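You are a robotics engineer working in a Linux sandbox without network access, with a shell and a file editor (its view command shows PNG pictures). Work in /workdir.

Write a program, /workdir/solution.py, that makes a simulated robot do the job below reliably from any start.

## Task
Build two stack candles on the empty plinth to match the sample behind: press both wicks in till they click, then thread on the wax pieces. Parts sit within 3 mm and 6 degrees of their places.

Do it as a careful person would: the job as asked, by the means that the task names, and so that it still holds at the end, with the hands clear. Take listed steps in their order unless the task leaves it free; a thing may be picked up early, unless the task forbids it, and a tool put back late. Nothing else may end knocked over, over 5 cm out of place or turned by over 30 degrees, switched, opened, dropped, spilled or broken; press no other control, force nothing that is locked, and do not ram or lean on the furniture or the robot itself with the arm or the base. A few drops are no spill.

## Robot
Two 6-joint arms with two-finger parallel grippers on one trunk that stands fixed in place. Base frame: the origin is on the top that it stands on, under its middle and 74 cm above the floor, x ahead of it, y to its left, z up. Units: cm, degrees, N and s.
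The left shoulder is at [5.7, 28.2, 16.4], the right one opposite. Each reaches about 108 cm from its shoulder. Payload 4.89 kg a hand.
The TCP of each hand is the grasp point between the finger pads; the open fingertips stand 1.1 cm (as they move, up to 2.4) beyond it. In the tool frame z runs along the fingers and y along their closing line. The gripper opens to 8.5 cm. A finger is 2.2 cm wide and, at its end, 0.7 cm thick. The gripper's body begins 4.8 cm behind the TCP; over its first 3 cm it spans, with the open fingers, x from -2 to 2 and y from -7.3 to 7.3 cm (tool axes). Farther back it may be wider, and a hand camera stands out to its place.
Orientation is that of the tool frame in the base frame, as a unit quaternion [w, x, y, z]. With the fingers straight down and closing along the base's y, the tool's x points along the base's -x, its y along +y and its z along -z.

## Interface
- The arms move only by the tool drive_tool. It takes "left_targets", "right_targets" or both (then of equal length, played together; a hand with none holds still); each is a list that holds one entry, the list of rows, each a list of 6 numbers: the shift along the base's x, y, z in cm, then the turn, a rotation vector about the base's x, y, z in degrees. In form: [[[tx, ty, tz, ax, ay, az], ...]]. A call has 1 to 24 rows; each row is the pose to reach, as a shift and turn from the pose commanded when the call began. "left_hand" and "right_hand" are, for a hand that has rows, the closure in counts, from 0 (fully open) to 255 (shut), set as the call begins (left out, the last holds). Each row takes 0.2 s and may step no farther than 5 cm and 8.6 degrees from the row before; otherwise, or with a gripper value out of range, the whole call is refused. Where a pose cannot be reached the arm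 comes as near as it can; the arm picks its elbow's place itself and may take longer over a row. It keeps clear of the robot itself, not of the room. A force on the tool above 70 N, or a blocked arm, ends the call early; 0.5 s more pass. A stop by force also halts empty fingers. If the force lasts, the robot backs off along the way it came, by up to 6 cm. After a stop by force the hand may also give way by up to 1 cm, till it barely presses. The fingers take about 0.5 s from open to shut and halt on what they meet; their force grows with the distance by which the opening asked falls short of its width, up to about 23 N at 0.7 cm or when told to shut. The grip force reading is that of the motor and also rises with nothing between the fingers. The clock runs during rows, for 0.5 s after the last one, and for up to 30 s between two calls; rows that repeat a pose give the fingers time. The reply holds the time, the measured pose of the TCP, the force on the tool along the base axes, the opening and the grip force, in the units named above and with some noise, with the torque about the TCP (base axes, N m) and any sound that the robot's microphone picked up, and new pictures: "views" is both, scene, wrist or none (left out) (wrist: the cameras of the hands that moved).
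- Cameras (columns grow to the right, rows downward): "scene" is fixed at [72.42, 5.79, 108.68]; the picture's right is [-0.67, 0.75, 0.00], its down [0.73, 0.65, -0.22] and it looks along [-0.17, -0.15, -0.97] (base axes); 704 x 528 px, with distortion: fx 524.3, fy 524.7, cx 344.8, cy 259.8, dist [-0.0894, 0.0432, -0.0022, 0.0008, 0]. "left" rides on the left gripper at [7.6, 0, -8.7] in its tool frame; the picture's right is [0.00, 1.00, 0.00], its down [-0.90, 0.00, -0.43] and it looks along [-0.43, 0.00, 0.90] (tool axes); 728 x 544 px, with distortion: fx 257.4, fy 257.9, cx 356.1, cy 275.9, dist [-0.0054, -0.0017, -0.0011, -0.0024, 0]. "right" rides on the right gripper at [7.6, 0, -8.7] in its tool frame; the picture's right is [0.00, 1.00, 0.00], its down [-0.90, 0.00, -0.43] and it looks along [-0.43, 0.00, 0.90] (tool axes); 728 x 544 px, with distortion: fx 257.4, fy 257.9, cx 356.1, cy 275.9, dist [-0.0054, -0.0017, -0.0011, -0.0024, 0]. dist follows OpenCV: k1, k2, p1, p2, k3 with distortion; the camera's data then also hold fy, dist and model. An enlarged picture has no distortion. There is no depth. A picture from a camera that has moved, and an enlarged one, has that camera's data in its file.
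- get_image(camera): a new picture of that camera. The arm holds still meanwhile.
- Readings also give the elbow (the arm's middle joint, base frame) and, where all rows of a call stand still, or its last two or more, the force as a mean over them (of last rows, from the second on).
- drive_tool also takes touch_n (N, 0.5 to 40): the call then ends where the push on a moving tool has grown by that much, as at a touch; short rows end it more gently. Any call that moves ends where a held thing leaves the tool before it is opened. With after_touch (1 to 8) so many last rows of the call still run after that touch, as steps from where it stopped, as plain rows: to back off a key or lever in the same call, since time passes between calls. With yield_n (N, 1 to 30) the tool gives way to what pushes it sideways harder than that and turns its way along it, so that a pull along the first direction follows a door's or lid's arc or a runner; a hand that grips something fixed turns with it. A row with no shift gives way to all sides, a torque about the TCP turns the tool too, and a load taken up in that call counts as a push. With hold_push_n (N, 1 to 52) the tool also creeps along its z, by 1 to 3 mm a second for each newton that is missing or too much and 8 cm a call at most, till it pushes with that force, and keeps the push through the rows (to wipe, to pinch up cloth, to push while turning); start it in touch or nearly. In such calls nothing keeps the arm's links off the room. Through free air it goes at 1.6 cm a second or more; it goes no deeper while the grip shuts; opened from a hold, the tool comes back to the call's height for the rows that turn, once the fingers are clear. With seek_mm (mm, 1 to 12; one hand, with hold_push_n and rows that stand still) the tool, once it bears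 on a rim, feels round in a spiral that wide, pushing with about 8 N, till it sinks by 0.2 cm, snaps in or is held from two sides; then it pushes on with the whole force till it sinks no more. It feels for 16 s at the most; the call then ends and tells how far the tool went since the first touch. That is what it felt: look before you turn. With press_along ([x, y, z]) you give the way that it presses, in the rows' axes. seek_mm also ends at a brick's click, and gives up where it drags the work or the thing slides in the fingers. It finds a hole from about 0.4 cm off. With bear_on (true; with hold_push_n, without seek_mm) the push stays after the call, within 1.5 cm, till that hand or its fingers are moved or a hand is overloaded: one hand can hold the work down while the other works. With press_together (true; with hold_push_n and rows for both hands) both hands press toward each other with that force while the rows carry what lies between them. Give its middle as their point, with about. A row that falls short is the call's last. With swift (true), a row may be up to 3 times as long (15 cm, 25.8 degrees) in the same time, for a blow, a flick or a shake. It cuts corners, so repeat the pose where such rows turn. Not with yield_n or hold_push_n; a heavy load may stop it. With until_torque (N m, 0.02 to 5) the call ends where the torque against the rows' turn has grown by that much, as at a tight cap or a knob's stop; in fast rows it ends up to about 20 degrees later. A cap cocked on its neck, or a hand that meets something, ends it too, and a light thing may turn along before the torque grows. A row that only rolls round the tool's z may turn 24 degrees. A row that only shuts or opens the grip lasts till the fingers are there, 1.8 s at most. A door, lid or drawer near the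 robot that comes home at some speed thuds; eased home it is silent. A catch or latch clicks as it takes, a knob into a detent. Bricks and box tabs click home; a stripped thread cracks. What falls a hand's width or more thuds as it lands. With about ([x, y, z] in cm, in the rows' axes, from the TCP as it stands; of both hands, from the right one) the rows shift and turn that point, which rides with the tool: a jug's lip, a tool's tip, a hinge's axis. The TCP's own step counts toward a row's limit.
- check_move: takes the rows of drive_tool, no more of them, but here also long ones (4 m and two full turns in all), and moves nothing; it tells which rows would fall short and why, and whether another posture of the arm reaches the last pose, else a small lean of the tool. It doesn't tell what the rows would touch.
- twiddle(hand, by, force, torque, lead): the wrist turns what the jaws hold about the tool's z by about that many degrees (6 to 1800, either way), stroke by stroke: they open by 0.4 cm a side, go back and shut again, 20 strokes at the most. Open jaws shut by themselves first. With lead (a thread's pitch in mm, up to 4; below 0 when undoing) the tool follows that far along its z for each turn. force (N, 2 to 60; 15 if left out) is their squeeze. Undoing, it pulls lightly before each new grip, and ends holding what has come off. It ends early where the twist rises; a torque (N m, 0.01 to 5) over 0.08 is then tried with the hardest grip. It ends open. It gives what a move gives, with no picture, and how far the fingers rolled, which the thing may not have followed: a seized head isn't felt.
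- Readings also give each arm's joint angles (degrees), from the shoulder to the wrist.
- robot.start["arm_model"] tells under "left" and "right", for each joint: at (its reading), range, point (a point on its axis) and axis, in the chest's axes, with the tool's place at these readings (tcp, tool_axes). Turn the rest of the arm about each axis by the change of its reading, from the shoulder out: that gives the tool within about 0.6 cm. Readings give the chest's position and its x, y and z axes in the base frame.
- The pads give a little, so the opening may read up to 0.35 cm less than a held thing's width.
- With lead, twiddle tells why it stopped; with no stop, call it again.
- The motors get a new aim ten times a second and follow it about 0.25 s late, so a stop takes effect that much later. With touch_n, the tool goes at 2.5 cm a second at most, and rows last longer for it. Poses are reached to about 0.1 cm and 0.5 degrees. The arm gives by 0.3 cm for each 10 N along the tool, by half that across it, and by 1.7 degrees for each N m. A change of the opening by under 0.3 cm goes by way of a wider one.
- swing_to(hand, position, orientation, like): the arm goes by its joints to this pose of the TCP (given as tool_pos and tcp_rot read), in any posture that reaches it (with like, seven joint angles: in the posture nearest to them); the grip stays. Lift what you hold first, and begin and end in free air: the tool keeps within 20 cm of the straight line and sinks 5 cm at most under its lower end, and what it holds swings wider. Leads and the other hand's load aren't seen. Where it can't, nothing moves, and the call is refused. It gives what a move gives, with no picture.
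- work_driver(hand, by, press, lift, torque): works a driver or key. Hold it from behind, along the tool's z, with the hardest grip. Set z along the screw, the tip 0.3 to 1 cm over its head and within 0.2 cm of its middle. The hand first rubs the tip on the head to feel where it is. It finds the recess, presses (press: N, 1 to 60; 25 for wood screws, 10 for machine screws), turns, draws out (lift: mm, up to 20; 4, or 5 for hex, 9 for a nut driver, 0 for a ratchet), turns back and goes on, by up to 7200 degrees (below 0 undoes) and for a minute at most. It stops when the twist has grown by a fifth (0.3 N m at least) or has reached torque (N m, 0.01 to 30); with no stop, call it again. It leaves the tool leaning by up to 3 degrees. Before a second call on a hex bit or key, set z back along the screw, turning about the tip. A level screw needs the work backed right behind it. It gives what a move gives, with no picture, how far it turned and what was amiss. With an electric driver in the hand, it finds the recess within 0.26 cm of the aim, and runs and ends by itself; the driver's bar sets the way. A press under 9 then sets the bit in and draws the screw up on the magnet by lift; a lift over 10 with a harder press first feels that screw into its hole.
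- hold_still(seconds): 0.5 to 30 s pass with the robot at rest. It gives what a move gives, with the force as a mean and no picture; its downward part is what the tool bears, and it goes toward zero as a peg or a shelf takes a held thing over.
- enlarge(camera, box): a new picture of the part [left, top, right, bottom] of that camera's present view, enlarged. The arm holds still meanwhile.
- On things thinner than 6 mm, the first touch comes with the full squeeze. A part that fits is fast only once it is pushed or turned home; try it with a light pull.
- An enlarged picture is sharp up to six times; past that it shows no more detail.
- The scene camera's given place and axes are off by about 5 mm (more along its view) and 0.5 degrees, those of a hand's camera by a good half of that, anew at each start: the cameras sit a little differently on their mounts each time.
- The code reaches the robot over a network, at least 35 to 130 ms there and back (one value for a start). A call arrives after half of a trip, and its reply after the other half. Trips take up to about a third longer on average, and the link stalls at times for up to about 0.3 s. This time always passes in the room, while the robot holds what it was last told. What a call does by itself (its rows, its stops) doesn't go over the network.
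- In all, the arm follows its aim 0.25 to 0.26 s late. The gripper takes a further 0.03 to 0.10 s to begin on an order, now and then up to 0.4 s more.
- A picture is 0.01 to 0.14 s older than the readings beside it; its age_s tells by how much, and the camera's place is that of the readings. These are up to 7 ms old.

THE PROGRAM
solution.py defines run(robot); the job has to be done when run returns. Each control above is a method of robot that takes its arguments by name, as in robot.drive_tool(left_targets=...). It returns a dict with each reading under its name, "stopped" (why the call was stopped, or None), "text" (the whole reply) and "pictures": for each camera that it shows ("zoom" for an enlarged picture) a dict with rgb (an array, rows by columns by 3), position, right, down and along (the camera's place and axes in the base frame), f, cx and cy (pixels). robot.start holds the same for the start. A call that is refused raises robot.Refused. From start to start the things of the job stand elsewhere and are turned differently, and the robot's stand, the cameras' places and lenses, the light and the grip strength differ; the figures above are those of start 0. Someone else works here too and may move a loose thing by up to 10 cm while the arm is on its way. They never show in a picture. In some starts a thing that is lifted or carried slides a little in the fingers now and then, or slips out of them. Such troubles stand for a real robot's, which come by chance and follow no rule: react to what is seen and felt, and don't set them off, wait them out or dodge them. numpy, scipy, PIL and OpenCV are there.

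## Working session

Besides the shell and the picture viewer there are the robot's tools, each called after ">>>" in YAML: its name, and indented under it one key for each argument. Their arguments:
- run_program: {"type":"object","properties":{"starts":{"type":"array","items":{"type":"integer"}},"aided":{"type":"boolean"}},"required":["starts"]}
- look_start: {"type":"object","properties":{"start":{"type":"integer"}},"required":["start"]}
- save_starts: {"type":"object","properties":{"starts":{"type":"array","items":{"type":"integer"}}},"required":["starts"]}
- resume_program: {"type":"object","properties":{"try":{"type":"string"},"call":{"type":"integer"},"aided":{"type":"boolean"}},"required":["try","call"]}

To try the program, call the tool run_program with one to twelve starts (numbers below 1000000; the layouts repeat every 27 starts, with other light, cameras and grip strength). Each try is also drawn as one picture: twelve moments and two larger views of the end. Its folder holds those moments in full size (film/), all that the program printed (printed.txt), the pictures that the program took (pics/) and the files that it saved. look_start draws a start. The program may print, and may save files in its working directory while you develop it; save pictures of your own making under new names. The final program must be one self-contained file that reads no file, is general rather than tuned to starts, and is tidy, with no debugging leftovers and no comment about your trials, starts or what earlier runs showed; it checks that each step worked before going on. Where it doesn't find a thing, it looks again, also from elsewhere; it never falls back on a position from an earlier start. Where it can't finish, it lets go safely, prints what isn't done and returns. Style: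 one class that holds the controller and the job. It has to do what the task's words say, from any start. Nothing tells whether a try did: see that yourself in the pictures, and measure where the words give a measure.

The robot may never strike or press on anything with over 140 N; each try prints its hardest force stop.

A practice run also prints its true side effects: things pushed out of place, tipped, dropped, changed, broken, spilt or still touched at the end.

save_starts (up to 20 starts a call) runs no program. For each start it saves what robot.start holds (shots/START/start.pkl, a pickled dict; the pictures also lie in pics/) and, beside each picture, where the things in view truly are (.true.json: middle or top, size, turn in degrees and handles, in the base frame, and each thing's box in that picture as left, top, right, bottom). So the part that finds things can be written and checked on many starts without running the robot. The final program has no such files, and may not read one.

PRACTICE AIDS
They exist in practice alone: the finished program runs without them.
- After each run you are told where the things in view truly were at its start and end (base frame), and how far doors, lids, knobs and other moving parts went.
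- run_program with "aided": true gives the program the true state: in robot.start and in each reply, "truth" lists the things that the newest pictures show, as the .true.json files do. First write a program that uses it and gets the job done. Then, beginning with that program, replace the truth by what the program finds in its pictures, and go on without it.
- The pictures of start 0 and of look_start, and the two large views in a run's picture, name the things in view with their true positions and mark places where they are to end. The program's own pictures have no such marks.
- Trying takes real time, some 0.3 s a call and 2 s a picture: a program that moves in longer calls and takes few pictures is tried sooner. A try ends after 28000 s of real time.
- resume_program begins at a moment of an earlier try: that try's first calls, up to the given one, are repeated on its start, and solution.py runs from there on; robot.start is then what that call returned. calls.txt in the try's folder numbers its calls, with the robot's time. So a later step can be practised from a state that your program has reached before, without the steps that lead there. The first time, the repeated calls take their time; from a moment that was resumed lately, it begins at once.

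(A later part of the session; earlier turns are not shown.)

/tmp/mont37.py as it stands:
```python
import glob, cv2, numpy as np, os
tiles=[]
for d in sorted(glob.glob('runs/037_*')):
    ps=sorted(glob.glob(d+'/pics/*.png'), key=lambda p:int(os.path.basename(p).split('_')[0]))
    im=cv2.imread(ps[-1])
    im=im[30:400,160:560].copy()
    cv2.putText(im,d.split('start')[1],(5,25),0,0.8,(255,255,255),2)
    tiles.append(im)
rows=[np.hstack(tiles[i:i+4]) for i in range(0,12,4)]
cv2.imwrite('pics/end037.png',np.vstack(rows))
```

View /workdir/pics/end037.png

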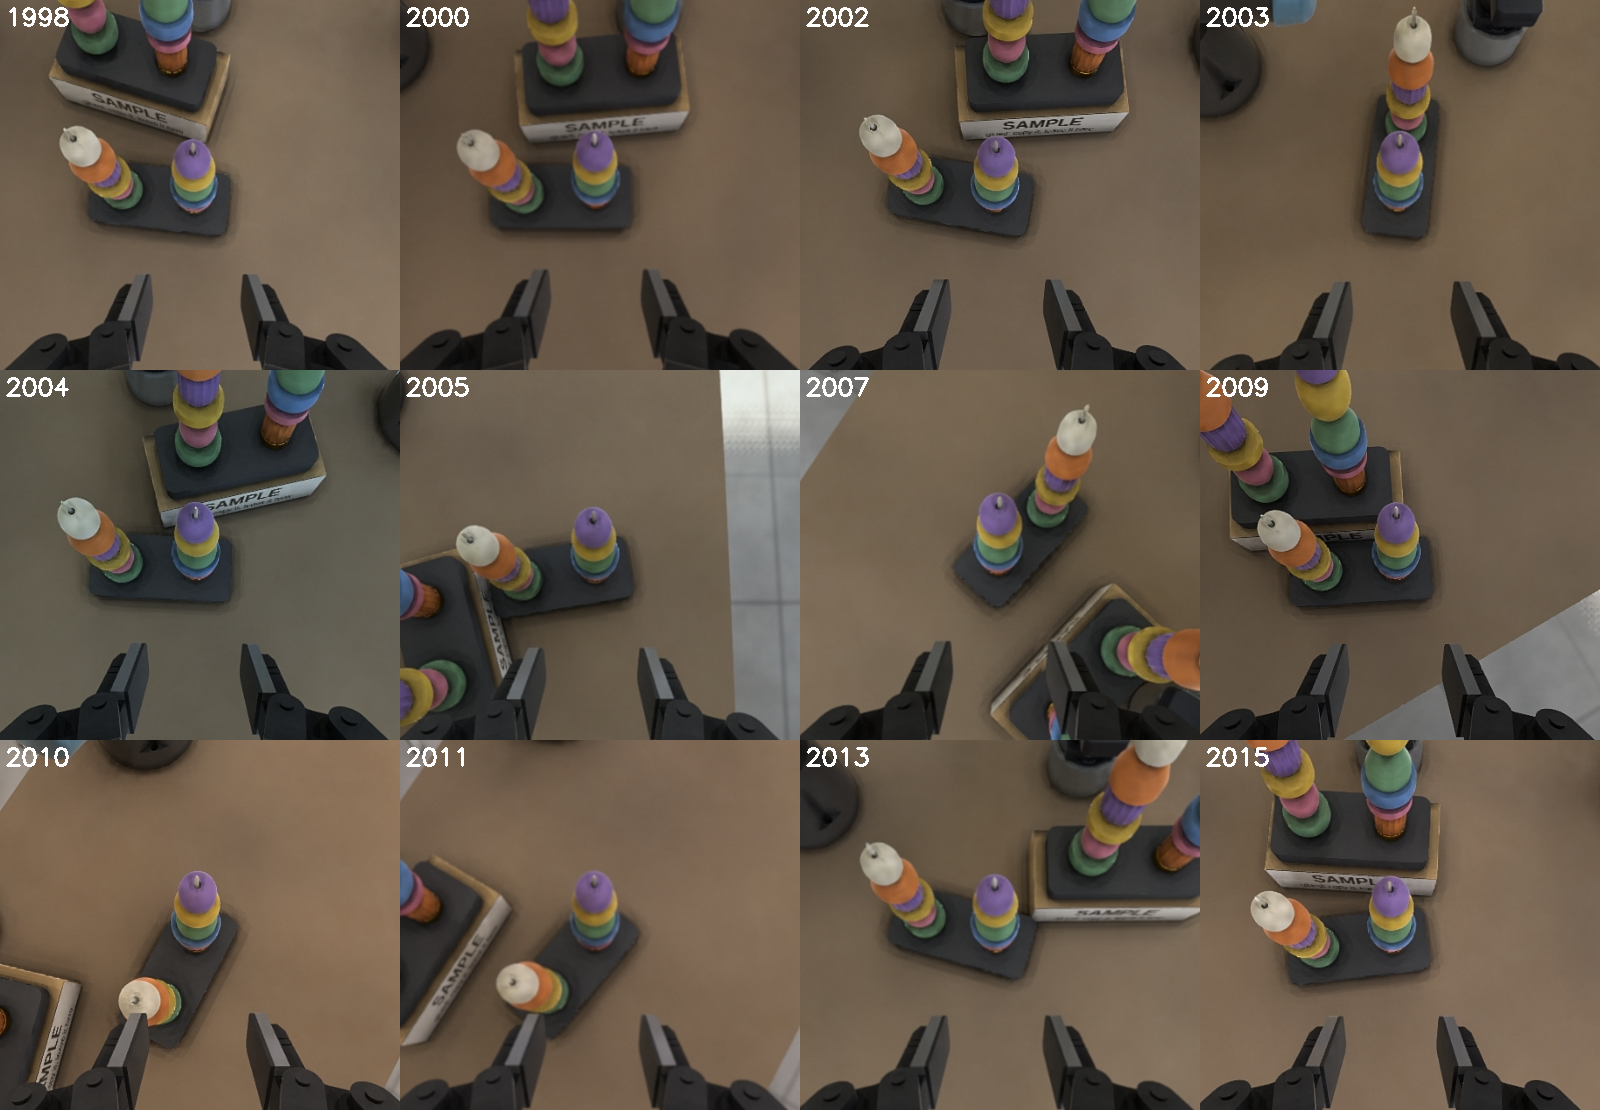

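>>> run_program:
  starts: [2016,2018,2019,2021,2022,2023,2024,2026,2028,2033]

```text
start 2016: the program ran to its end; ended at 446 s after 316 calls; force stops 0; side effects: none; picture: runs/038_start2016/film.png
truly, at the start (base frame, cm): candle plinth middle [35.3, -2.0, 1.0], turned 97.0 degrees; green wax disc middle [57.6, -26.9, 0.8], turned 82.0 degrees; pink wax ball middle [55.6, 35.3, 1.7], turned 90.0 degrees; yellow wax spindle middle [48.5, 22.8, 1.2], turned -98.0 degrees; purple wax drum middle [50.4, -3.6, 1.4], turned -92.0 degrees; orange wax cone middle [33.7, 40.5, 1.4], turned 107.0 degrees; cream wax dome middle [50.9, -11.3, 1.0], turned 26.0 degrees; orange wax drum middle [53.7, 45.6, 1.4], turned 89.0 degrees; pink wax spindle middle [48.2, -38.2, 1.2], turned -88.0 degrees; blue wax disc middle [38.0, 22.6, 0.8], turned -33.0 degrees; green wax cone middle [39.5, -30.1, 1.4], turned -167.0 degrees; yellow wax ball middle [46.7, 3.6, 1.7], turned -55.0 degrees; purple wax dome middle [45.5, 11.3, 1.0], turned -69.0 degrees; brass footed wick middle [29.8, -16.7, 9.1], turned 62.0 degrees; brass footed wick middle [27.8, 23.6, 9.1], turned 86.0 degrees
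truly, at the end (base frame, cm): candle plinth middle [35.3, -2.0, 1.0], turned 97.0 degrees; green wax disc middle [36.0, -6.9, 3.7], turned 36.0 degrees; pink wax ball middle [36.0, -7.0, 6.2], turned 90.0 degrees; yellow wax spindle middle [35.9, -6.9, 9.1], turned -107.0 degrees; purple wax drum middle [35.9, -7.0, 11.7], turned -109.0 degrees; orange wax cone middle [36.0, -7.0, 14.5], turned 108.0 degrees; cream wax dome middle [36.0, -7.0, 16.9], turned -1.0 degrees; orange wax drum middle [34.7, 3.0, 4.3], turned 100.0 degrees; pink wax spindle middle [34.5, 2.9, 6.9], turned -84.0 degrees; blue wax disc middle [34.6, 3.0, 8.9], turned -20.0 degrees; green wax cone middle [34.5, 3.0, 11.1], turned -175.0 degrees; yellow wax ball middle [34.7, 2.9, 14.2], turned 12.0 degrees; purple wax dome middle [34.6, 2.9, 16.9], turned -71.0 degrees; brass footed wick middle [34.6, 3.0, 10.3], turned 62.0 degrees; brass footed wick middle [35.9, -7.0, 10.3], turned 86.0 degrees
Candle 1: done
Candle 2: done

start 2018: the program ran to its end; ended at 463 s after 322 calls; force stops 0; side effects: none; picture: runs/038_start2018/film.png
truly, at the start (base frame, cm): candle plinth middle [36.5, -1.2, 1.0], turned 78.0 degrees; green wax disc middle [26.8, -34.6, 0.8], turned -15.0 degrees; pink wax ball middle [34.0, 30.6, 1.7], turned 140.0 degrees; yellow wax spindle middle [43.1, 32.5, 1.2], turned -24.0 degrees; purple wax drum middle [58.0, -34.3, 1.4], turned 97.0 degrees; orange wax cone middle [59.0, 14.2, 1.4], turned 47.0 degrees; cream wax dome middle [42.9, -31.1, 1.0], turned -65.0 degrees; orange wax drum middle [34.5, 20.1, 1.4], turned 2.0 degrees; pink wax spindle middle [55.5, -4.0, 1.2], turned 163.0 degrees; blue wax disc middle [56.4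, 4.3, 0.8], turned -157.0 degrees; green wax cone middle [48.3, -19.6, 1.4], turned -149.0 degrees; yellow wax ball middle [55.6, -20.9, 1.7], turned -67.0 degrees; purple wax dome middle [50.9, 11.7, 1.0], turned -175.0 degrees; brass footed wick middle [24.3, -21.4, 9.1], turned 84.0 degrees; brass footed wick middle [42.3, 19.4, 9.1], turned 121.0 degrees
truly, at the end (base frame, cm): candle plinth middle [36.5, -1.2, 1.0], turned 78.0 degrees; green wax disc middle [35.5, -6.1, 3.7], turned -30.0 degrees; pink wax ball middle [35.5, -6.0, 6.2], turned 131.0 degrees; yellow wax spindle middle [35.4, -6.1, 9.1], turned -40.0 degrees; purple wax drum middle [35.4, -6.1, 11.7], turned 96.0 degrees; orange wax cone middle [35.5, -6.1, 14.5], turned 48.0 degrees; cream wax dome middle [35.5, -6.2, 16.9], turned -61.0 degrees; orange wax drum middle [37.6, 3.7, 4.3], turned 1.0 degrees; pink wax spindle middle [37.5, 3.8, 6.9], turned -148.0 degrees; blue wax disc middle [37.5, 3.7, 8.9], turned -128.0 degrees; green wax cone middle [37.5, 3.7, 11.1], turned 138.0 degrees; yellow wax ball middle [37.6, 3.8, 14.2], turned -79.0 degrees; purple wax dome middle [37.5, 3.8, 16.9], turned -174.0 degrees; brass footed wick middle [35.5, -6.1, 10.3], turned 68.0 degrees; brass footed wick middle [37.5, 3.7, 10.3], turned 121.0 degrees
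Candle 1: done
Candle 2: done

start 2019: the program ran to its end; ended at 489 s after 353 calls; force stops 0; side effects: none; picture: runs/038_start2019/film.png
truly, at the start (base frame, cm): candle plinth middle [39.4, 0.7, 1.0], turned 169.0 degrees; green wax disc middle [39.7, -18.0, 0.8], turned 78.0 degrees; pink wax ball middle [34.3, 22.8, 1.7], turned -3.0 degrees; yellow wax spindle middle [54.3, 14.3, 1.2], turned 179.0 degrees; purple wax drum middle [57.9, -37.2, 1.4], turned -13.0 degrees; orange wax cone middle [57.1, -5.8, 1.4], turned -49.0 degrees; cream wax dome middle [40.6, -27.8, 1.0], turned 111.0 degrees; orange wax drum middle [22.9, 16.3, 1.4], turned 5.0 degrees; pink wax spindle middle [49.2, -20.7, 1.2], turned -72.0 degrees; blue wax disc middle [58.0, 4.9, 0.8], turned 54.0 degrees; green wax cone middle [32.7, -13.0, 1.4], turned -94.0 degrees; yellow wax ball middle [57.2, -44.5, 1.7], turned -58.0 degrees; purple wax dome middle [46.7, -27.2, 1.0], turned 0.0 degrees; brass footed wick middle [26.5, -20.7, 9.1], turned -54.0 degrees; brass footed wick middle [34.2, 11.4, 9.1], turned 84.0 degrees
truly, at the end (base frame, cm): candle plinth middle [39.4, 0.7, 1.0], turned 169.0 degrees; green wax disc middle [44.4, -0.2, 3.7], turned 88.0 degrees; pink wax ball middle [44.3, -0.3, 6.2], turned -7.0 degrees; yellow wax spindle middle [44.3, -0.1, 9.1], turned -169.0 degrees; purple wax drum middle [44.4, -0.3, 11.7], turned -72.0 degrees; orange wax cone middle [44.3, -0.2, 14.5], turned -52.0 degrees; cream wax dome middle [44.3, -0.2, 16.9], turned 107.0 degrees; orange wax drum middle [34.6, 1.6, 4.3], turned -96.0 degrees; pink wax spindle middle [34.5, 1.6, 6.9], turned -32.0 degrees; blue wax disc middle [34.5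, 1.6, 8.9], turned 44.0 degrees; green wax cone middle [34.5, 1.6, 11.1], turned -89.0 degrees; yellow wax ball middle [34.6, 1.7, 14.2], turned -50.0 degrees; purple wax dome middle [34.5, 1.7, 16.9], turned 50.0 degrees; brass footed wick middle [44.3, -0.2, 10.3], turned -54.0 degrees; brass footed wick middle [34.5, 1.7, 10.3], turned 83.0 degrees
Candle 1: done
Candle 2: done

start 2021: the program ran to its end; ended at 509 s after 363 calls; force stops 0; side effects: none; picture: runs/038_start2021/film.png
truly, at the start (base frame, cm): candle plinth middle [21.3, -14.7, 1.0], turned 134.0 degrees; green wax disc middle [27.6, -2.3, 0.8], turned -100.0 degrees; pink wax ball middle [10.4, 5.6, 1.7], turned -131.0 degrees; yellow wax spindle middle [40.7, 0.4, 1.2], turned -70.0 degrees; purple wax drum middle [57.0, -22.0, 1.4], turned 14.0 degrees; orange wax cone middle [31.6, 5.9, 1.4], turned -20.0 degrees; cream wax dome middle [51.6, -9.8, 1.0], turned 82.0 degrees; orange wax drum middle [1.6, 20.5, 1.4], turned 84.0 degrees; pink wax spindle middle [49.9, -36.0, 1.2], turned 62.0 degrees; blue wax disc middle [13.7, 24.6, 0.8], turned 49.0 degrees; green wax cone middle [68.0, -25.9, 1.4], turned 118.0 degrees; yellow wax ball middle [43.8, -24.2, 1.7], turned -58.0 degrees; purple wax dome middle [20.9, 2.9, 1.0], turned -26.0 degrees; brass footed wick middle [33.6, -11.0, 9.1], turned 100.0 degrees; brass footed wick middle [14.0, -1.2, 9.1], turned -167.0 degrees
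truly, at the end (base frame, cm): candle plinth middle [21.3, -14.8, 1.0], turned 134.0 degrees; green wax disc middle [24.8, -18.4, 3.7], turned -89.0 degrees; pink wax ball middle [24.8, -18.4, 6.2], turned -125.0 degrees; yellow wax spindle middle [24.8, -18.4, 9.1], turned -82.0 degrees; purple wax drum middle [24.7, -18.4, 11.7], turned 16.0 degrees; orange wax cone middle [24.8, -18.4, 14.5], turned -14.0 degrees; cream wax dome middle [24.8, -18.4, 16.9], turned 82.0 degrees; orange wax drum middle [17.8, -11.1, 4.3], turned 129.0 degrees; pink wax spindle middle [17.9, -11.2, 6.9], turned -1.0 degrees; blue wax disc middle [17.8, -11.2, 8.9], turned 108.0 degrees; green wax cone middle [17.9, -11.1, 11.1], turned 125.0 degrees; yellow wax ball middle [17.8, -11.2, 14.2], turned -52.0 degrees; purple wax dome middle [17.9, -11.2, 16.9], turned -27.0 degrees; brass footed wick middle [24.8, -18.4, 10.3], turned 100.0 degrees; brass footed wick middle [17.9, -11.1, 10.3], turned -122.0 degrees
Trouble with the pink spindle: stopped in row 8 (right hand): the held thing left the tool; the commanded pose is now the measured one
The pink spindle slipped out of the fingers.
Candle 1: done
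Candle 2: done

start 2022: the program ran to its end; ended at 497 s after 365 calls; force stops 0; side effects: none; picture: runs/038_start2022/film.png
truly, at the start (base frame, cm): candle plinth middle [30.3, -7.9, 1.0], turned 96.0 degrees; green wax disc middle [53.0, 2.1, 0.8], turned -5.0 degrees; pink wax ball middle [40.2, 23.8, 1.7], turned -36.0 degrees; yellow wax spindle middle [55.0, 15.8, 1.2], turned 61.0 degrees; purple wax drum middle [51.8, -7.7, 1.4], turned 18.0 degrees; orange wax cone middle [43.4, 14.3, 1.4], turned -6.0 degrees; cream wax dome middle [42.5, -51.9, 1.0], turned -74.0 degrees; orange wax drum middle [33.1, 20.2, 1.4], turned 147.0 degrees; pink wax spindle middle [56.1, -38.7, 1.2], turned 155.0 degrees; blue wax disc middle [30.1, 33.9, 0.8], turned -125.0 degrees; green wax cone middle [31.1, -24.6, 1.4], turned 171.0 degrees; yellow wax ball middle [52.4, -24.5, 1.7], turned 109.0 degrees; purple wax dome middle [41.8, -26.6, 1.0], turned 78.0 degrees; brass footed wick middle [29.9, -32.9, 9.1], turned 68.0 degrees; brass footed wick middle [44.6, 5.5, 9.1], turned 100.0 degrees
truly, at the end (base frame, cm): candle plinth middle [30.3, -7.9, 1.0], turned 96.0 degrees; green wax disc middle [30.7, -12.8, 3.7], turned 7.0 degrees; pink wax ball middle [30.8, -12.9, 6.2], turned -50.0 degrees; yellow wax spindle middle [30.8, -12.9, 9.1], turned 58.0 degrees; purple wax drum middle [30.8, -12.9, 11.7], turned 22.0 degrees; orange wax cone middle [30.8, -12.8, 14.5], turned -11.0 degrees; cream wax dome middle [30.9, -12.9, 16.9], turned -68.0 degrees; orange wax drum middle [29.8, -2.9, 4.3], turned -127.0 degrees; pink wax spindle middle [29.7, -2.9, 6.9], turned 167.0 degrees; blue wax disc middle [29.7, -2.9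, 8.9], turned -91.0 degrees; green wax cone middle [29.8, -2.9, 11.1], turned -143.0 degrees; yellow wax ball middle [29.8, -2.9, 14.2], turned 114.0 degrees; purple wax dome middle [29.7, -2.9, 16.9], turned 87.0 degrees; brass footed wick middle [29.8, -2.9, 10.3], turned 80.0 degrees; brass footed wick middle [30.8, -12.9, 10.3], turned 102.0 degrees
The orange cone slipped out of the fingers.
Candle 1: done
Candle 2: done

start 2023: the program ran to its end; ended at 513 s after 357 calls; force stops 0; side effects: none; picture: runs/038_start2023/film.png
truly, at the start (base frame, cm): candle plinth middle [30.6, 13.3, 1.0], turned 82.0 degrees; green wax disc middle [57.3, -8.3, 0.8], turned -9.0 degrees; pink wax ball middle [35.2, 51.5, 1.7], turned 45.0 degrees; yellow wax spindle middle [28.5, 41.1, 1.2], turned -69.0 degrees; purple wax drum middle [46.6, -29.0, 1.4], turned -169.0 degrees; orange wax cone middle [46.0, 13.9, 1.4], turned -42.0 degrees; cream wax dome middle [24.8, -9.5, 1.0], turned -1.0 degrees; orange wax drum middle [58.6, 29.2, 1.4], turned 40.0 degrees; pink wax spindle middle [61.2, -21.2, 1.2], turned 8.0 degrees; blue wax disc middle [51.3, 22.6, 0.8], turned -91.0 degrees; green wax cone middle [53.8, -29.5, 1.4], turned 172.0 degrees; yellow wax ball middle [42.8, -12.7, 1.7], turned -118.0 degrees; purple wax dome middle [54.9, 14.2, 1.0], turned 146.0 degrees; brass footed wick middle [44.4, -5.0, 9.1], turned 59.0 degrees; brass footed wick middle [34.8, 32.1, 9.1], turned -118.0 degrees; finished sample middle [15.7, 20.5, 12.2], turned 70.0 degrees
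truly, at the end (base frame, cm): candle plinth middle [30.6, 13.3, 1.0], turned 82.0 degrees; green wax disc middle [30.0, 8.2, 3.7], turned -7.0 degrees; pink wax ball middle [30.0, 8.3, 6.2], turned 51.0 degrees; yellow wax spindle middle [30.0, 8.3, 9.1], turned -65.0 degrees; purple wax drum middle [29.9, 8.4, 11.7], turned -156.0 degrees; orange wax cone middle [29.9, 8.2, 14.5], turned -17.0 degrees; cream wax dome middle [30.0, 8.3, 16.9], turned -13.0 degrees; orange wax drum middle [31.4, 18.2, 4.3], turned 64.0 degrees; pink wax spindle middle [31.3, 18.2, 6.9], turned 11.0 degrees; blue wax disc middle [31.3, 18.2, 8.9], turned -74.0 degrees; green wax cone middle [31.3, 18.2, 11.1], turned 164.0 degrees; yellow wax ball middle [31.4, 18.2, 14.2], turned -157.0 degrees; purple wax dome middle [31.3, 18.2, 16.9], turned 165.0 degrees; brass footed wick middle [29.9, 8.3, 10.3], turned -2.0 degrees; brass footed wick middle [31.3, 18.2, 10.3], turned -116.0 degrees
The yellow ball slipped out of the fingers.
Candle 1: done
Candle 2: done

start 2024: the program ran to its end; ended at 426 s after 326 calls; force stops 0; side effects: none; picture: runs/038_start2024/film.png
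truly, at the start (base frame, cm): candle plinth middle [27.7, -14.3, 1.0], turned 106.0 degrees; green wax disc middle [39.1, -35.0, 0.8], turned 39.0 degrees; pink wax ball middle [40.6, -8.7, 1.7], turned 6.0 degrees; yellow wax spindle middle [46.9, 2.6, 1.2], turned 152.0 degrees; purple wax drum middle [29.7, -38.3, 1.4], turned 53.0 degrees; orange wax cone middle [44.1, 34.4, 1.4], turned -60.0 degrees; cream wax dome middle [47.1, -27.6, 1.0], turned 150.0 degrees; orange wax drum middle [31.2, 11.7, 1.4], turned 162.0 degrees; pink wax spindle middle [35.9, -55.1, 1.2], turned -108.0 degrees; blue wax disc middle [33.4, 24.3, 0.8], turned 180.0 degrees; green wax cone middle [37.8, 3.9, 1.4], turned 50.0 degrees; yellow wax ball middle [46.2, -19.7, 1.7], turned -20.0 degrees; purple wax dome middle [40.5, 12.2, 1.0], turned 16.0 degrees; brass footed wick middle [21.4, -36.5, 9.1], turned 65.0 degrees; brass footed wick middle [20.6, 4.0, 9.1], turned -5.0 degrees
truly, at the end (base frame, cm): candle plinth middle [27.7, -14.3, 1.0], turned 106.0 degrees; green wax disc middle [29.0, -19.0, 3.7], turned 32.0 degrees; pink wax ball middle [29.0, -19.0, 6.2], turned 28.0 degrees; yellow wax spindle middle [29.2, -19.1, 9.1], turned 164.0 degrees; purple wax drum middle [29.1, -19.1, 11.7], turned 51.0 degrees; orange wax cone middle [29.2, -19.1, 14.5], turned -57.0 degrees; cream wax dome middle [29.1, -19.2, 16.9], turned 146.0 degrees; orange wax drum middle [26.4, -9.4, 4.3], turned 175.0 degrees; pink wax spindle middle [26.4, -9.5, 6.9], turned -122.0 degrees; blue wax disc middle [26.3, -9.5, 8.9], turned -150.0 degrees; green wax cone middle [26.3, -9.6, 11.1], turned 83.0 degrees; yellow wax ball middle [26.4, -9.4, 14.2], turned -14.0 degrees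; purple wax dome middle [26.4, -9.5, 16.9], turned 28.0 degrees; brass footed wick middle [29.1, -19.1, 10.3], turned 65.0 degrees; brass footed wick middle [26.3, -9.5, 10.3], turned 40.0 degrees
Candle 1: done
Candle 2: done

start 2026: the program ran to its end; ended at 479 s after 349 calls; force stops 0; side effects: none; picture: runs/038_start2026/film.png
truly, at the start (base frame, cm): candle plinth middle [34.0, -12.8, 1.0], turned 85.0 degrees; green wax disc middle [53.6, -9.0, 0.8], turned -78.0 degrees; pink wax ball middle [33.0, 35.5, 1.7], turned 96.0 degrees; yellow wax spindle middle [54.1, 13.1, 1.2], turned 159.0 degrees; purple wax drum middle [30.0, -40.8, 1.4], turned -151.0 degrees; orange wax cone middle [51.4, 30.1, 1.4], turned -58.0 degrees; cream wax dome middle [46.8, 6.0, 1.0], turned 149.0 degrees; orange wax drum middle [59.4, 33.0, 1.4], turned 160.0 degrees; pink wax spindle middle [42.5, -40.4, 1.2], turned 158.0 degrees; blue wax disc middle [60.5, 21.0, 0.8], turned 6.0 degrees; green wax cone middle [54.5, -24.5, 1.4], turned 92.0 degrees; yellow wax ball middle [49.7, -33.4, 1.7], turned -169.0 degrees; purple wax dome middle [42.9, 17.5, 1.0], turned 13.0 degrees; brass footed wick middle [46.5, -24.5, 9.1], turned 85.0 degrees; brass footed wick middle [37.2, 10.0, 9.1], turned -140.0 degrees
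truly, at the end (base frame, cm): candle plinth middle [34.0, -12.8, 1.0], turned 85.0 degrees; green wax disc middle [33.6, -17.8, 3.7], turned -87.0 degrees; pink wax ball middle [33.6, -17.8, 6.2], turned 95.0 degrees; yellow wax spindle middle [33.6, -17.8, 9.1], turned 155.0 degrees; purple wax drum middle [33.6, -17.8, 11.7], turned -161.0 degrees; orange wax cone middle [33.6, -17.8, 14.5], turned -53.0 degrees; cream wax dome middle [33.6, -17.8, 16.9], turned 148.0 degrees; orange wax drum middle [34.5, -7.9, 4.3], turned 156.0 degrees; pink wax spindle middle [34.4, -7.9, 6.9], turned -147.0 degrees; blue wax disc middle [34.4, -7.8, 8.9], turned 77.0 degrees; green wax cone middle [34.5, -7.9, 11.1], turned 104.0 degrees; yellow wax ball middle [34.5, -7.8, 14.2], turned 175.0 degrees; purple wax dome middle [34.5, -7.8, 16.9], turned 37.0 degrees; brass footed wick middle [34.5, -7.8, 10.3], turned 44.0 degrees; brass footed wick middle [33.5, -17.8, 10.3], turned -125.0 degrees
Candle 1: done
Candle 2: done

start 2028: the program ran to its end; ended at 686 s after 483 calls; force stops 0; side effects: none; picture: runs/038_start2028/film.png
truly, at the start (base frame, cm): candle plinth middle [31.7, -14.1, 1.0], turned 108.0 degrees; green wax disc middle [44.4, -65.5, 0.8], turned 166.0 degrees; pink wax ball middle [28.2, 5.2, 1.7], turned -140.0 degrees; yellow wax spindle middle [41.8, 4.8, 1.2], turned -64.0 degrees; purple wax drum middle [46.6, -22.9, 1.4], turned -13.0 degrees; orange wax cone middle [46.9, -16.7, 1.4], turned 94.0 degrees; cream wax dome middle [52.7, -13.5, 1.0], turned 163.0 degrees; orange wax drum middle [39.3, -14.8, 1.4], turned -30.0 degrees; pink wax spindle middle [40.5, -42.8, 1.2], turned 100.0 degrees; blue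 wax disc middle [52.4, 21.8, 0.8], turned 66.0 degrees; green wax cone middle [18.3, -7.1, 1.4], turned -103.0 degrees; yellow wax ball middle [40.6, -22.8, 1.7], turned 9.0 degrees; purple wax dome middle [46.4, 14.0, 1.0], turned 81.0 degrees; brass footed wick middle [22.0, -34.0, 9.1], turned 70.0 degrees; brass footed wick middle [43.3, -4.5, 9.1], turned 67.0 degrees
truly, at the end (base frame, cm): candle plinth middle [31.7, -14.1, 1.0], turned 108.0 degrees; green wax disc middle [33.2, -18.8, 3.7], turned -174.0 degrees; pink wax ball middle [33.2, -18.8, 6.2], turned -173.0 degrees; yellow wax spindle middle [33.1, -18.9, 9.1], turned -69.0 degrees; purple wax drum middle [33.3, -18.8, 11.7], turned -3.0 degrees; orange wax cone middle [33.2, -18.8, 14.5], turned 74.0 degrees; cream wax dome middle [33.2, -18.8, 16.9], turned 165.0 degrees; orange wax drum middle [30.1, -9.3, 4.3], turned -15.0 degrees; pink wax spindle middle [30.1, -9.4, 6.9], turned 35.0 degrees; blue wax disc middle [30.2, -9.3, 8.9], turned 68.0 degrees; green wax cone middle [30.1, -9.4, 11.1], turned -164.0 degrees; yellow wax ball middle [30.1, -9.4, 14.2], turned 77.0 degrees; purple wax dome middle [30.1, -9.3, 16.9], turned 123.0 degrees; brass footed wick middle [33.2, -18.8, 10.3], turned -168.0 degrees; brass footed wick middle [30.1, -9.3, 10.3], turned 83.0 degrees
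Trouble with the wick: stopped in row 11 (right hand): the held thing left the tool; the commanded pose is now the measured one
The wick slipped out of the fingers.
Candle 1: done
Candle 2: done

start 2033: the program ran to its end; ended at 508 s after 370 calls; force stops 0; side effects: none; picture: runs/038_start2033/film.png
truly, at the start (base frame, cm): candle plinth middle [32.0, 1.0, 1.0], turned 90.0 degrees; green wax disc middle [35.8, -31.3, 0.8], turned 118.0 degrees; pink wax ball middle [53.5, 40.6, 1.7], turned -93.0 degrees; yellow wax spindle middle [23.9, 22.7, 1.2], turned -43.0 degrees; purple wax drum middle [50.2, -6.9, 1.4], turned -93.0 degrees; orange wax cone middle [48.8, 22.1, 1.4], turned -40.0 degrees; cream wax dome middle [55.1, -40.8, 1.0], turned -154.0 degrees; orange wax drum middle [23.8, 4.0, 1.4], turned 86.0 degrees; pink wax spindle middle [50.7, -23.9, 1.2], turned 3.0 degrees; blue wax disc middle [54.5, 30.3, 0.8], turned 158.0 degrees; green wax cone middle [50.8, 1.1, 1.4], turned -175.0 degrees; yellow wax ball middle [43.5, -14.0, 1.7], turned -44.0 degrees; purple wax dome middle [43.4, -6.5, 1.0], turned 156.0 degrees; brass footed wick middle [35.2, -17.4, 9.1], turned 126.0 degrees; brass footed wick middle [47.5, 8.2, 9.1], turned -171.0 degrees
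truly, at the end (base frame, cm): candle plinth middle [32.0, 1.0, 1.0], turned 90.0 degrees; green wax disc middle [32.1, -4.0, 3.7], turned 136.0 degrees; pink wax ball middle [32.0, -4.0, 6.2], turned -100.0 degrees; yellow wax spindle middle [32.1, -4.0, 9.1], turned -29.0 degrees; purple wax drum middle [32.0, -4.0, 11.7], turned -123.0 degrees; orange wax cone middle [32.0, -3.9, 14.5], turned -45.0 degrees; cream wax dome middle [32.0, -4.0, 16.9], turned -159.0 degrees; orange wax drum middle [32.0, 6.1, 4.3], turned 110.0 degrees; pink wax spindle middle [31.9, 6.0, 6.9], turned 81.0 degrees; blue wax disc middle [31.9, 6.0, 8.9], turned 156.0 degrees; green wax cone middle [31.9, 6.0, 11.1], turned -168.0 degrees; yellow wax ball middle [32.1, 6.0, 14.2], turned -39.0 degrees; purple wax dome middle [32.0, 6.1, 16.9], turned 150.0 degrees; brass footed wick middle [32.0, -4.0, 10.3], turned 141.0 degrees; brass footed wick middle [32.0, 6.0, 10.3], turned -172.0 degrees
Candle 1: done
Candle 2: done
```

```bash
cd /workdir; sed -e 's/037_/038_/; s/end037/end038/' -e 's/^rows=.*/tiles+=[tiles[0]*0]*(12-len(tiles)); rows=[np.hstack(tiles[i:i+4]) for i in range(0,12,4)]/' /tmp/mont37.py > /tmp/mont38.py; python3 /tmp/mont38.py; md5sum solution.py runs/038_start2019/solution.py
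```

```text
8579a253fc4819d9bb1b03b754111232  solution.py
8579a253fc4819d9bb1b03b754111232  runs/038_start2019/solution.py
```

View /workdir/pics/end038.png

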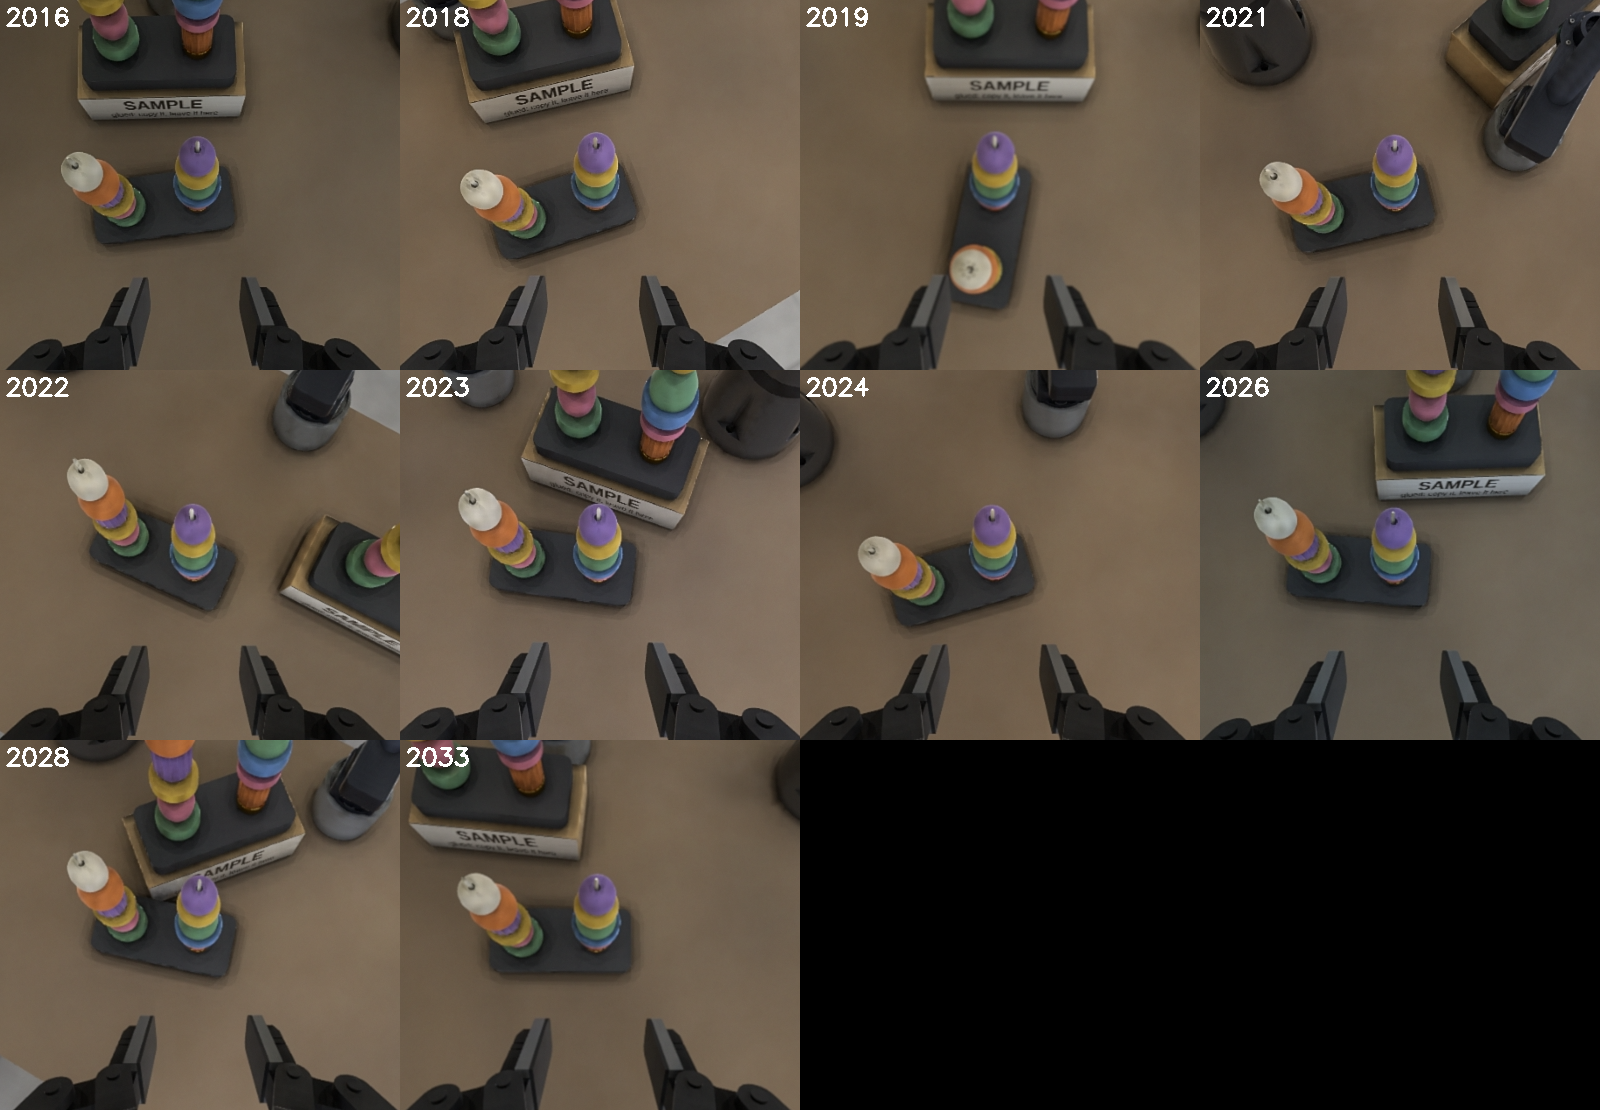

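View /workdir/runs/038_start2019/film.png

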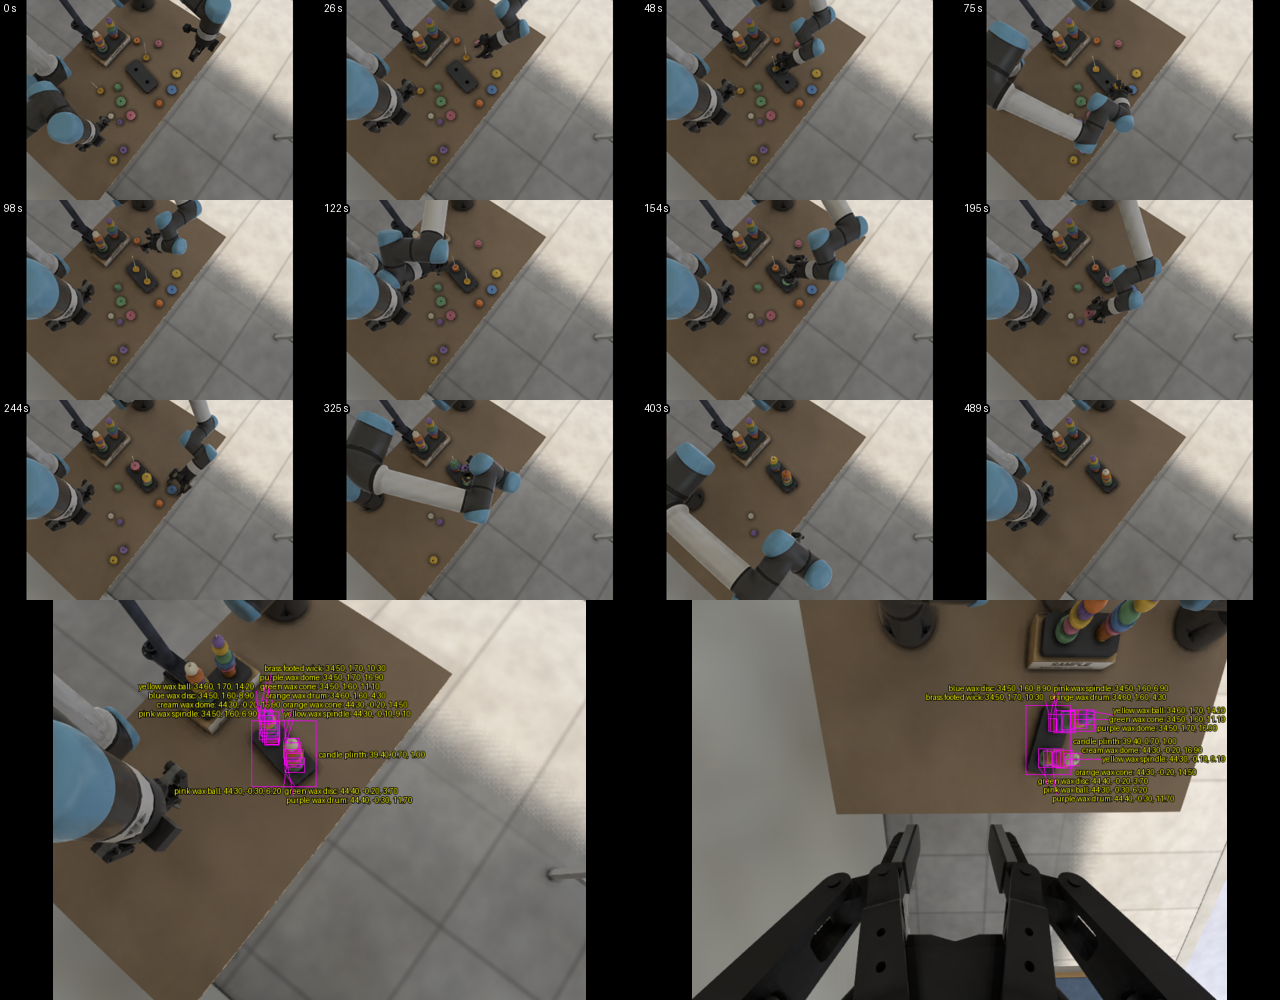

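```bash
cd /workdir; grep -v "Candle .: done" runs/037_*/printed.txt runs/038_*/printed.txt | cut -c1-220; for s in 2022 2023; do echo == $s; grep -n '"left_hand": 100\|"right_hand": 100\|_hand=100\|hand.: 100' runs/038_start$s/calls.txt | cut -c1-200; done; head -20 runs/038_start2022/calls.txt | cut -c1-250
```

```text
runs/037_start2000/printed.txt:The wick slipped out of the fingers.
runs/037_start2002/printed.txt:A wick came loose and has to be pressed home again.
runs/037_start2002/printed.txt:Trouble with the purple drum: the purple drum met something above its seat
runs/037_start2007/printed.txt:The pink spindle slipped out of the fingers.
runs/038_start2021/printed.txt:Trouble with the pink spindle: stopped in row 8 (right hand): the held thing left the tool; the commanded pose is now the measured one
runs/038_start2021/printed.txt:The pink spindle slipped out of the fingers.
runs/038_start2022/printed.txt:The orange cone slipped out of the fingers.
runs/038_start2023/printed.txt:The yellow ball slipped out of the fingers.
runs/038_start2028/printed.txt:Trouble with the wick: stopped in row 11 (right hand): the held thing left the tool; the commanded pose is now the measured one
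runs/038_start2028/printed.txt:The wick slipped out of the fingers.
== 2022
== 2023
1 1.2 s drive_tool
2 2.3 s drive_tool
3 4.3 s drive_tool
4 4.4 s get_image
5 6.0 s drive_tool
6 6.0 s get_image
7 8.5 s drive_tool
8 8.5 s get_image
9 10.9 s drive_tool
10 11.0 s get_image
11 13.6 s drive_tool
12 13.6 s get_image
13 16.2 s drive_tool
14 16.3 s get_image
15 20.0 s check_move
16 20.9 s drive_tool
17 25.3 s drive_tool
18 25.4 s get_image
19 27.2 s drive_tool
20 27.3 s get_image
```

```bash
cd /workdir; cat > /tmp/zooms.py <<'E'
import glob, cv2, numpy as np, os, sys
d=sys.argv[1]; lo,hi=int(sys.argv[2]),int(sys.argv[3])
ps=sorted(glob.glob(d+'/pics/*.png'), key=lambda p:int(os.path.basename(p).split('_')[0]))
ps=[p for p in ps if lo<=int(os.path.basename(p).split('_')[0])<=hi]
tiles=[]
for p in ps:
    im=cv2.resize(cv2.imread(p),(320,240),interpolation=cv2.INTER_AREA)
    cv2.putText(im,os.path.basename(p)[:-4],(5,20),0,0.6,(255,255,255),2); tiles.append(im)
tiles+=[tiles[0]*0]*(-len(tiles)%6)
cv2.imwrite(sys.argv[4],np.vstack([np.hstack(tiles[i:i+6]) for i in range(0,len(tiles),6)]))
print(len(ps))
E
python3 /tmp/zooms.py runs/038_start2022 235 335 pics/slip2022.png; python3 /tmp/zooms.py runs/038_start2023 225 320 pics/slip2023.png
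```

```text
20
19
```

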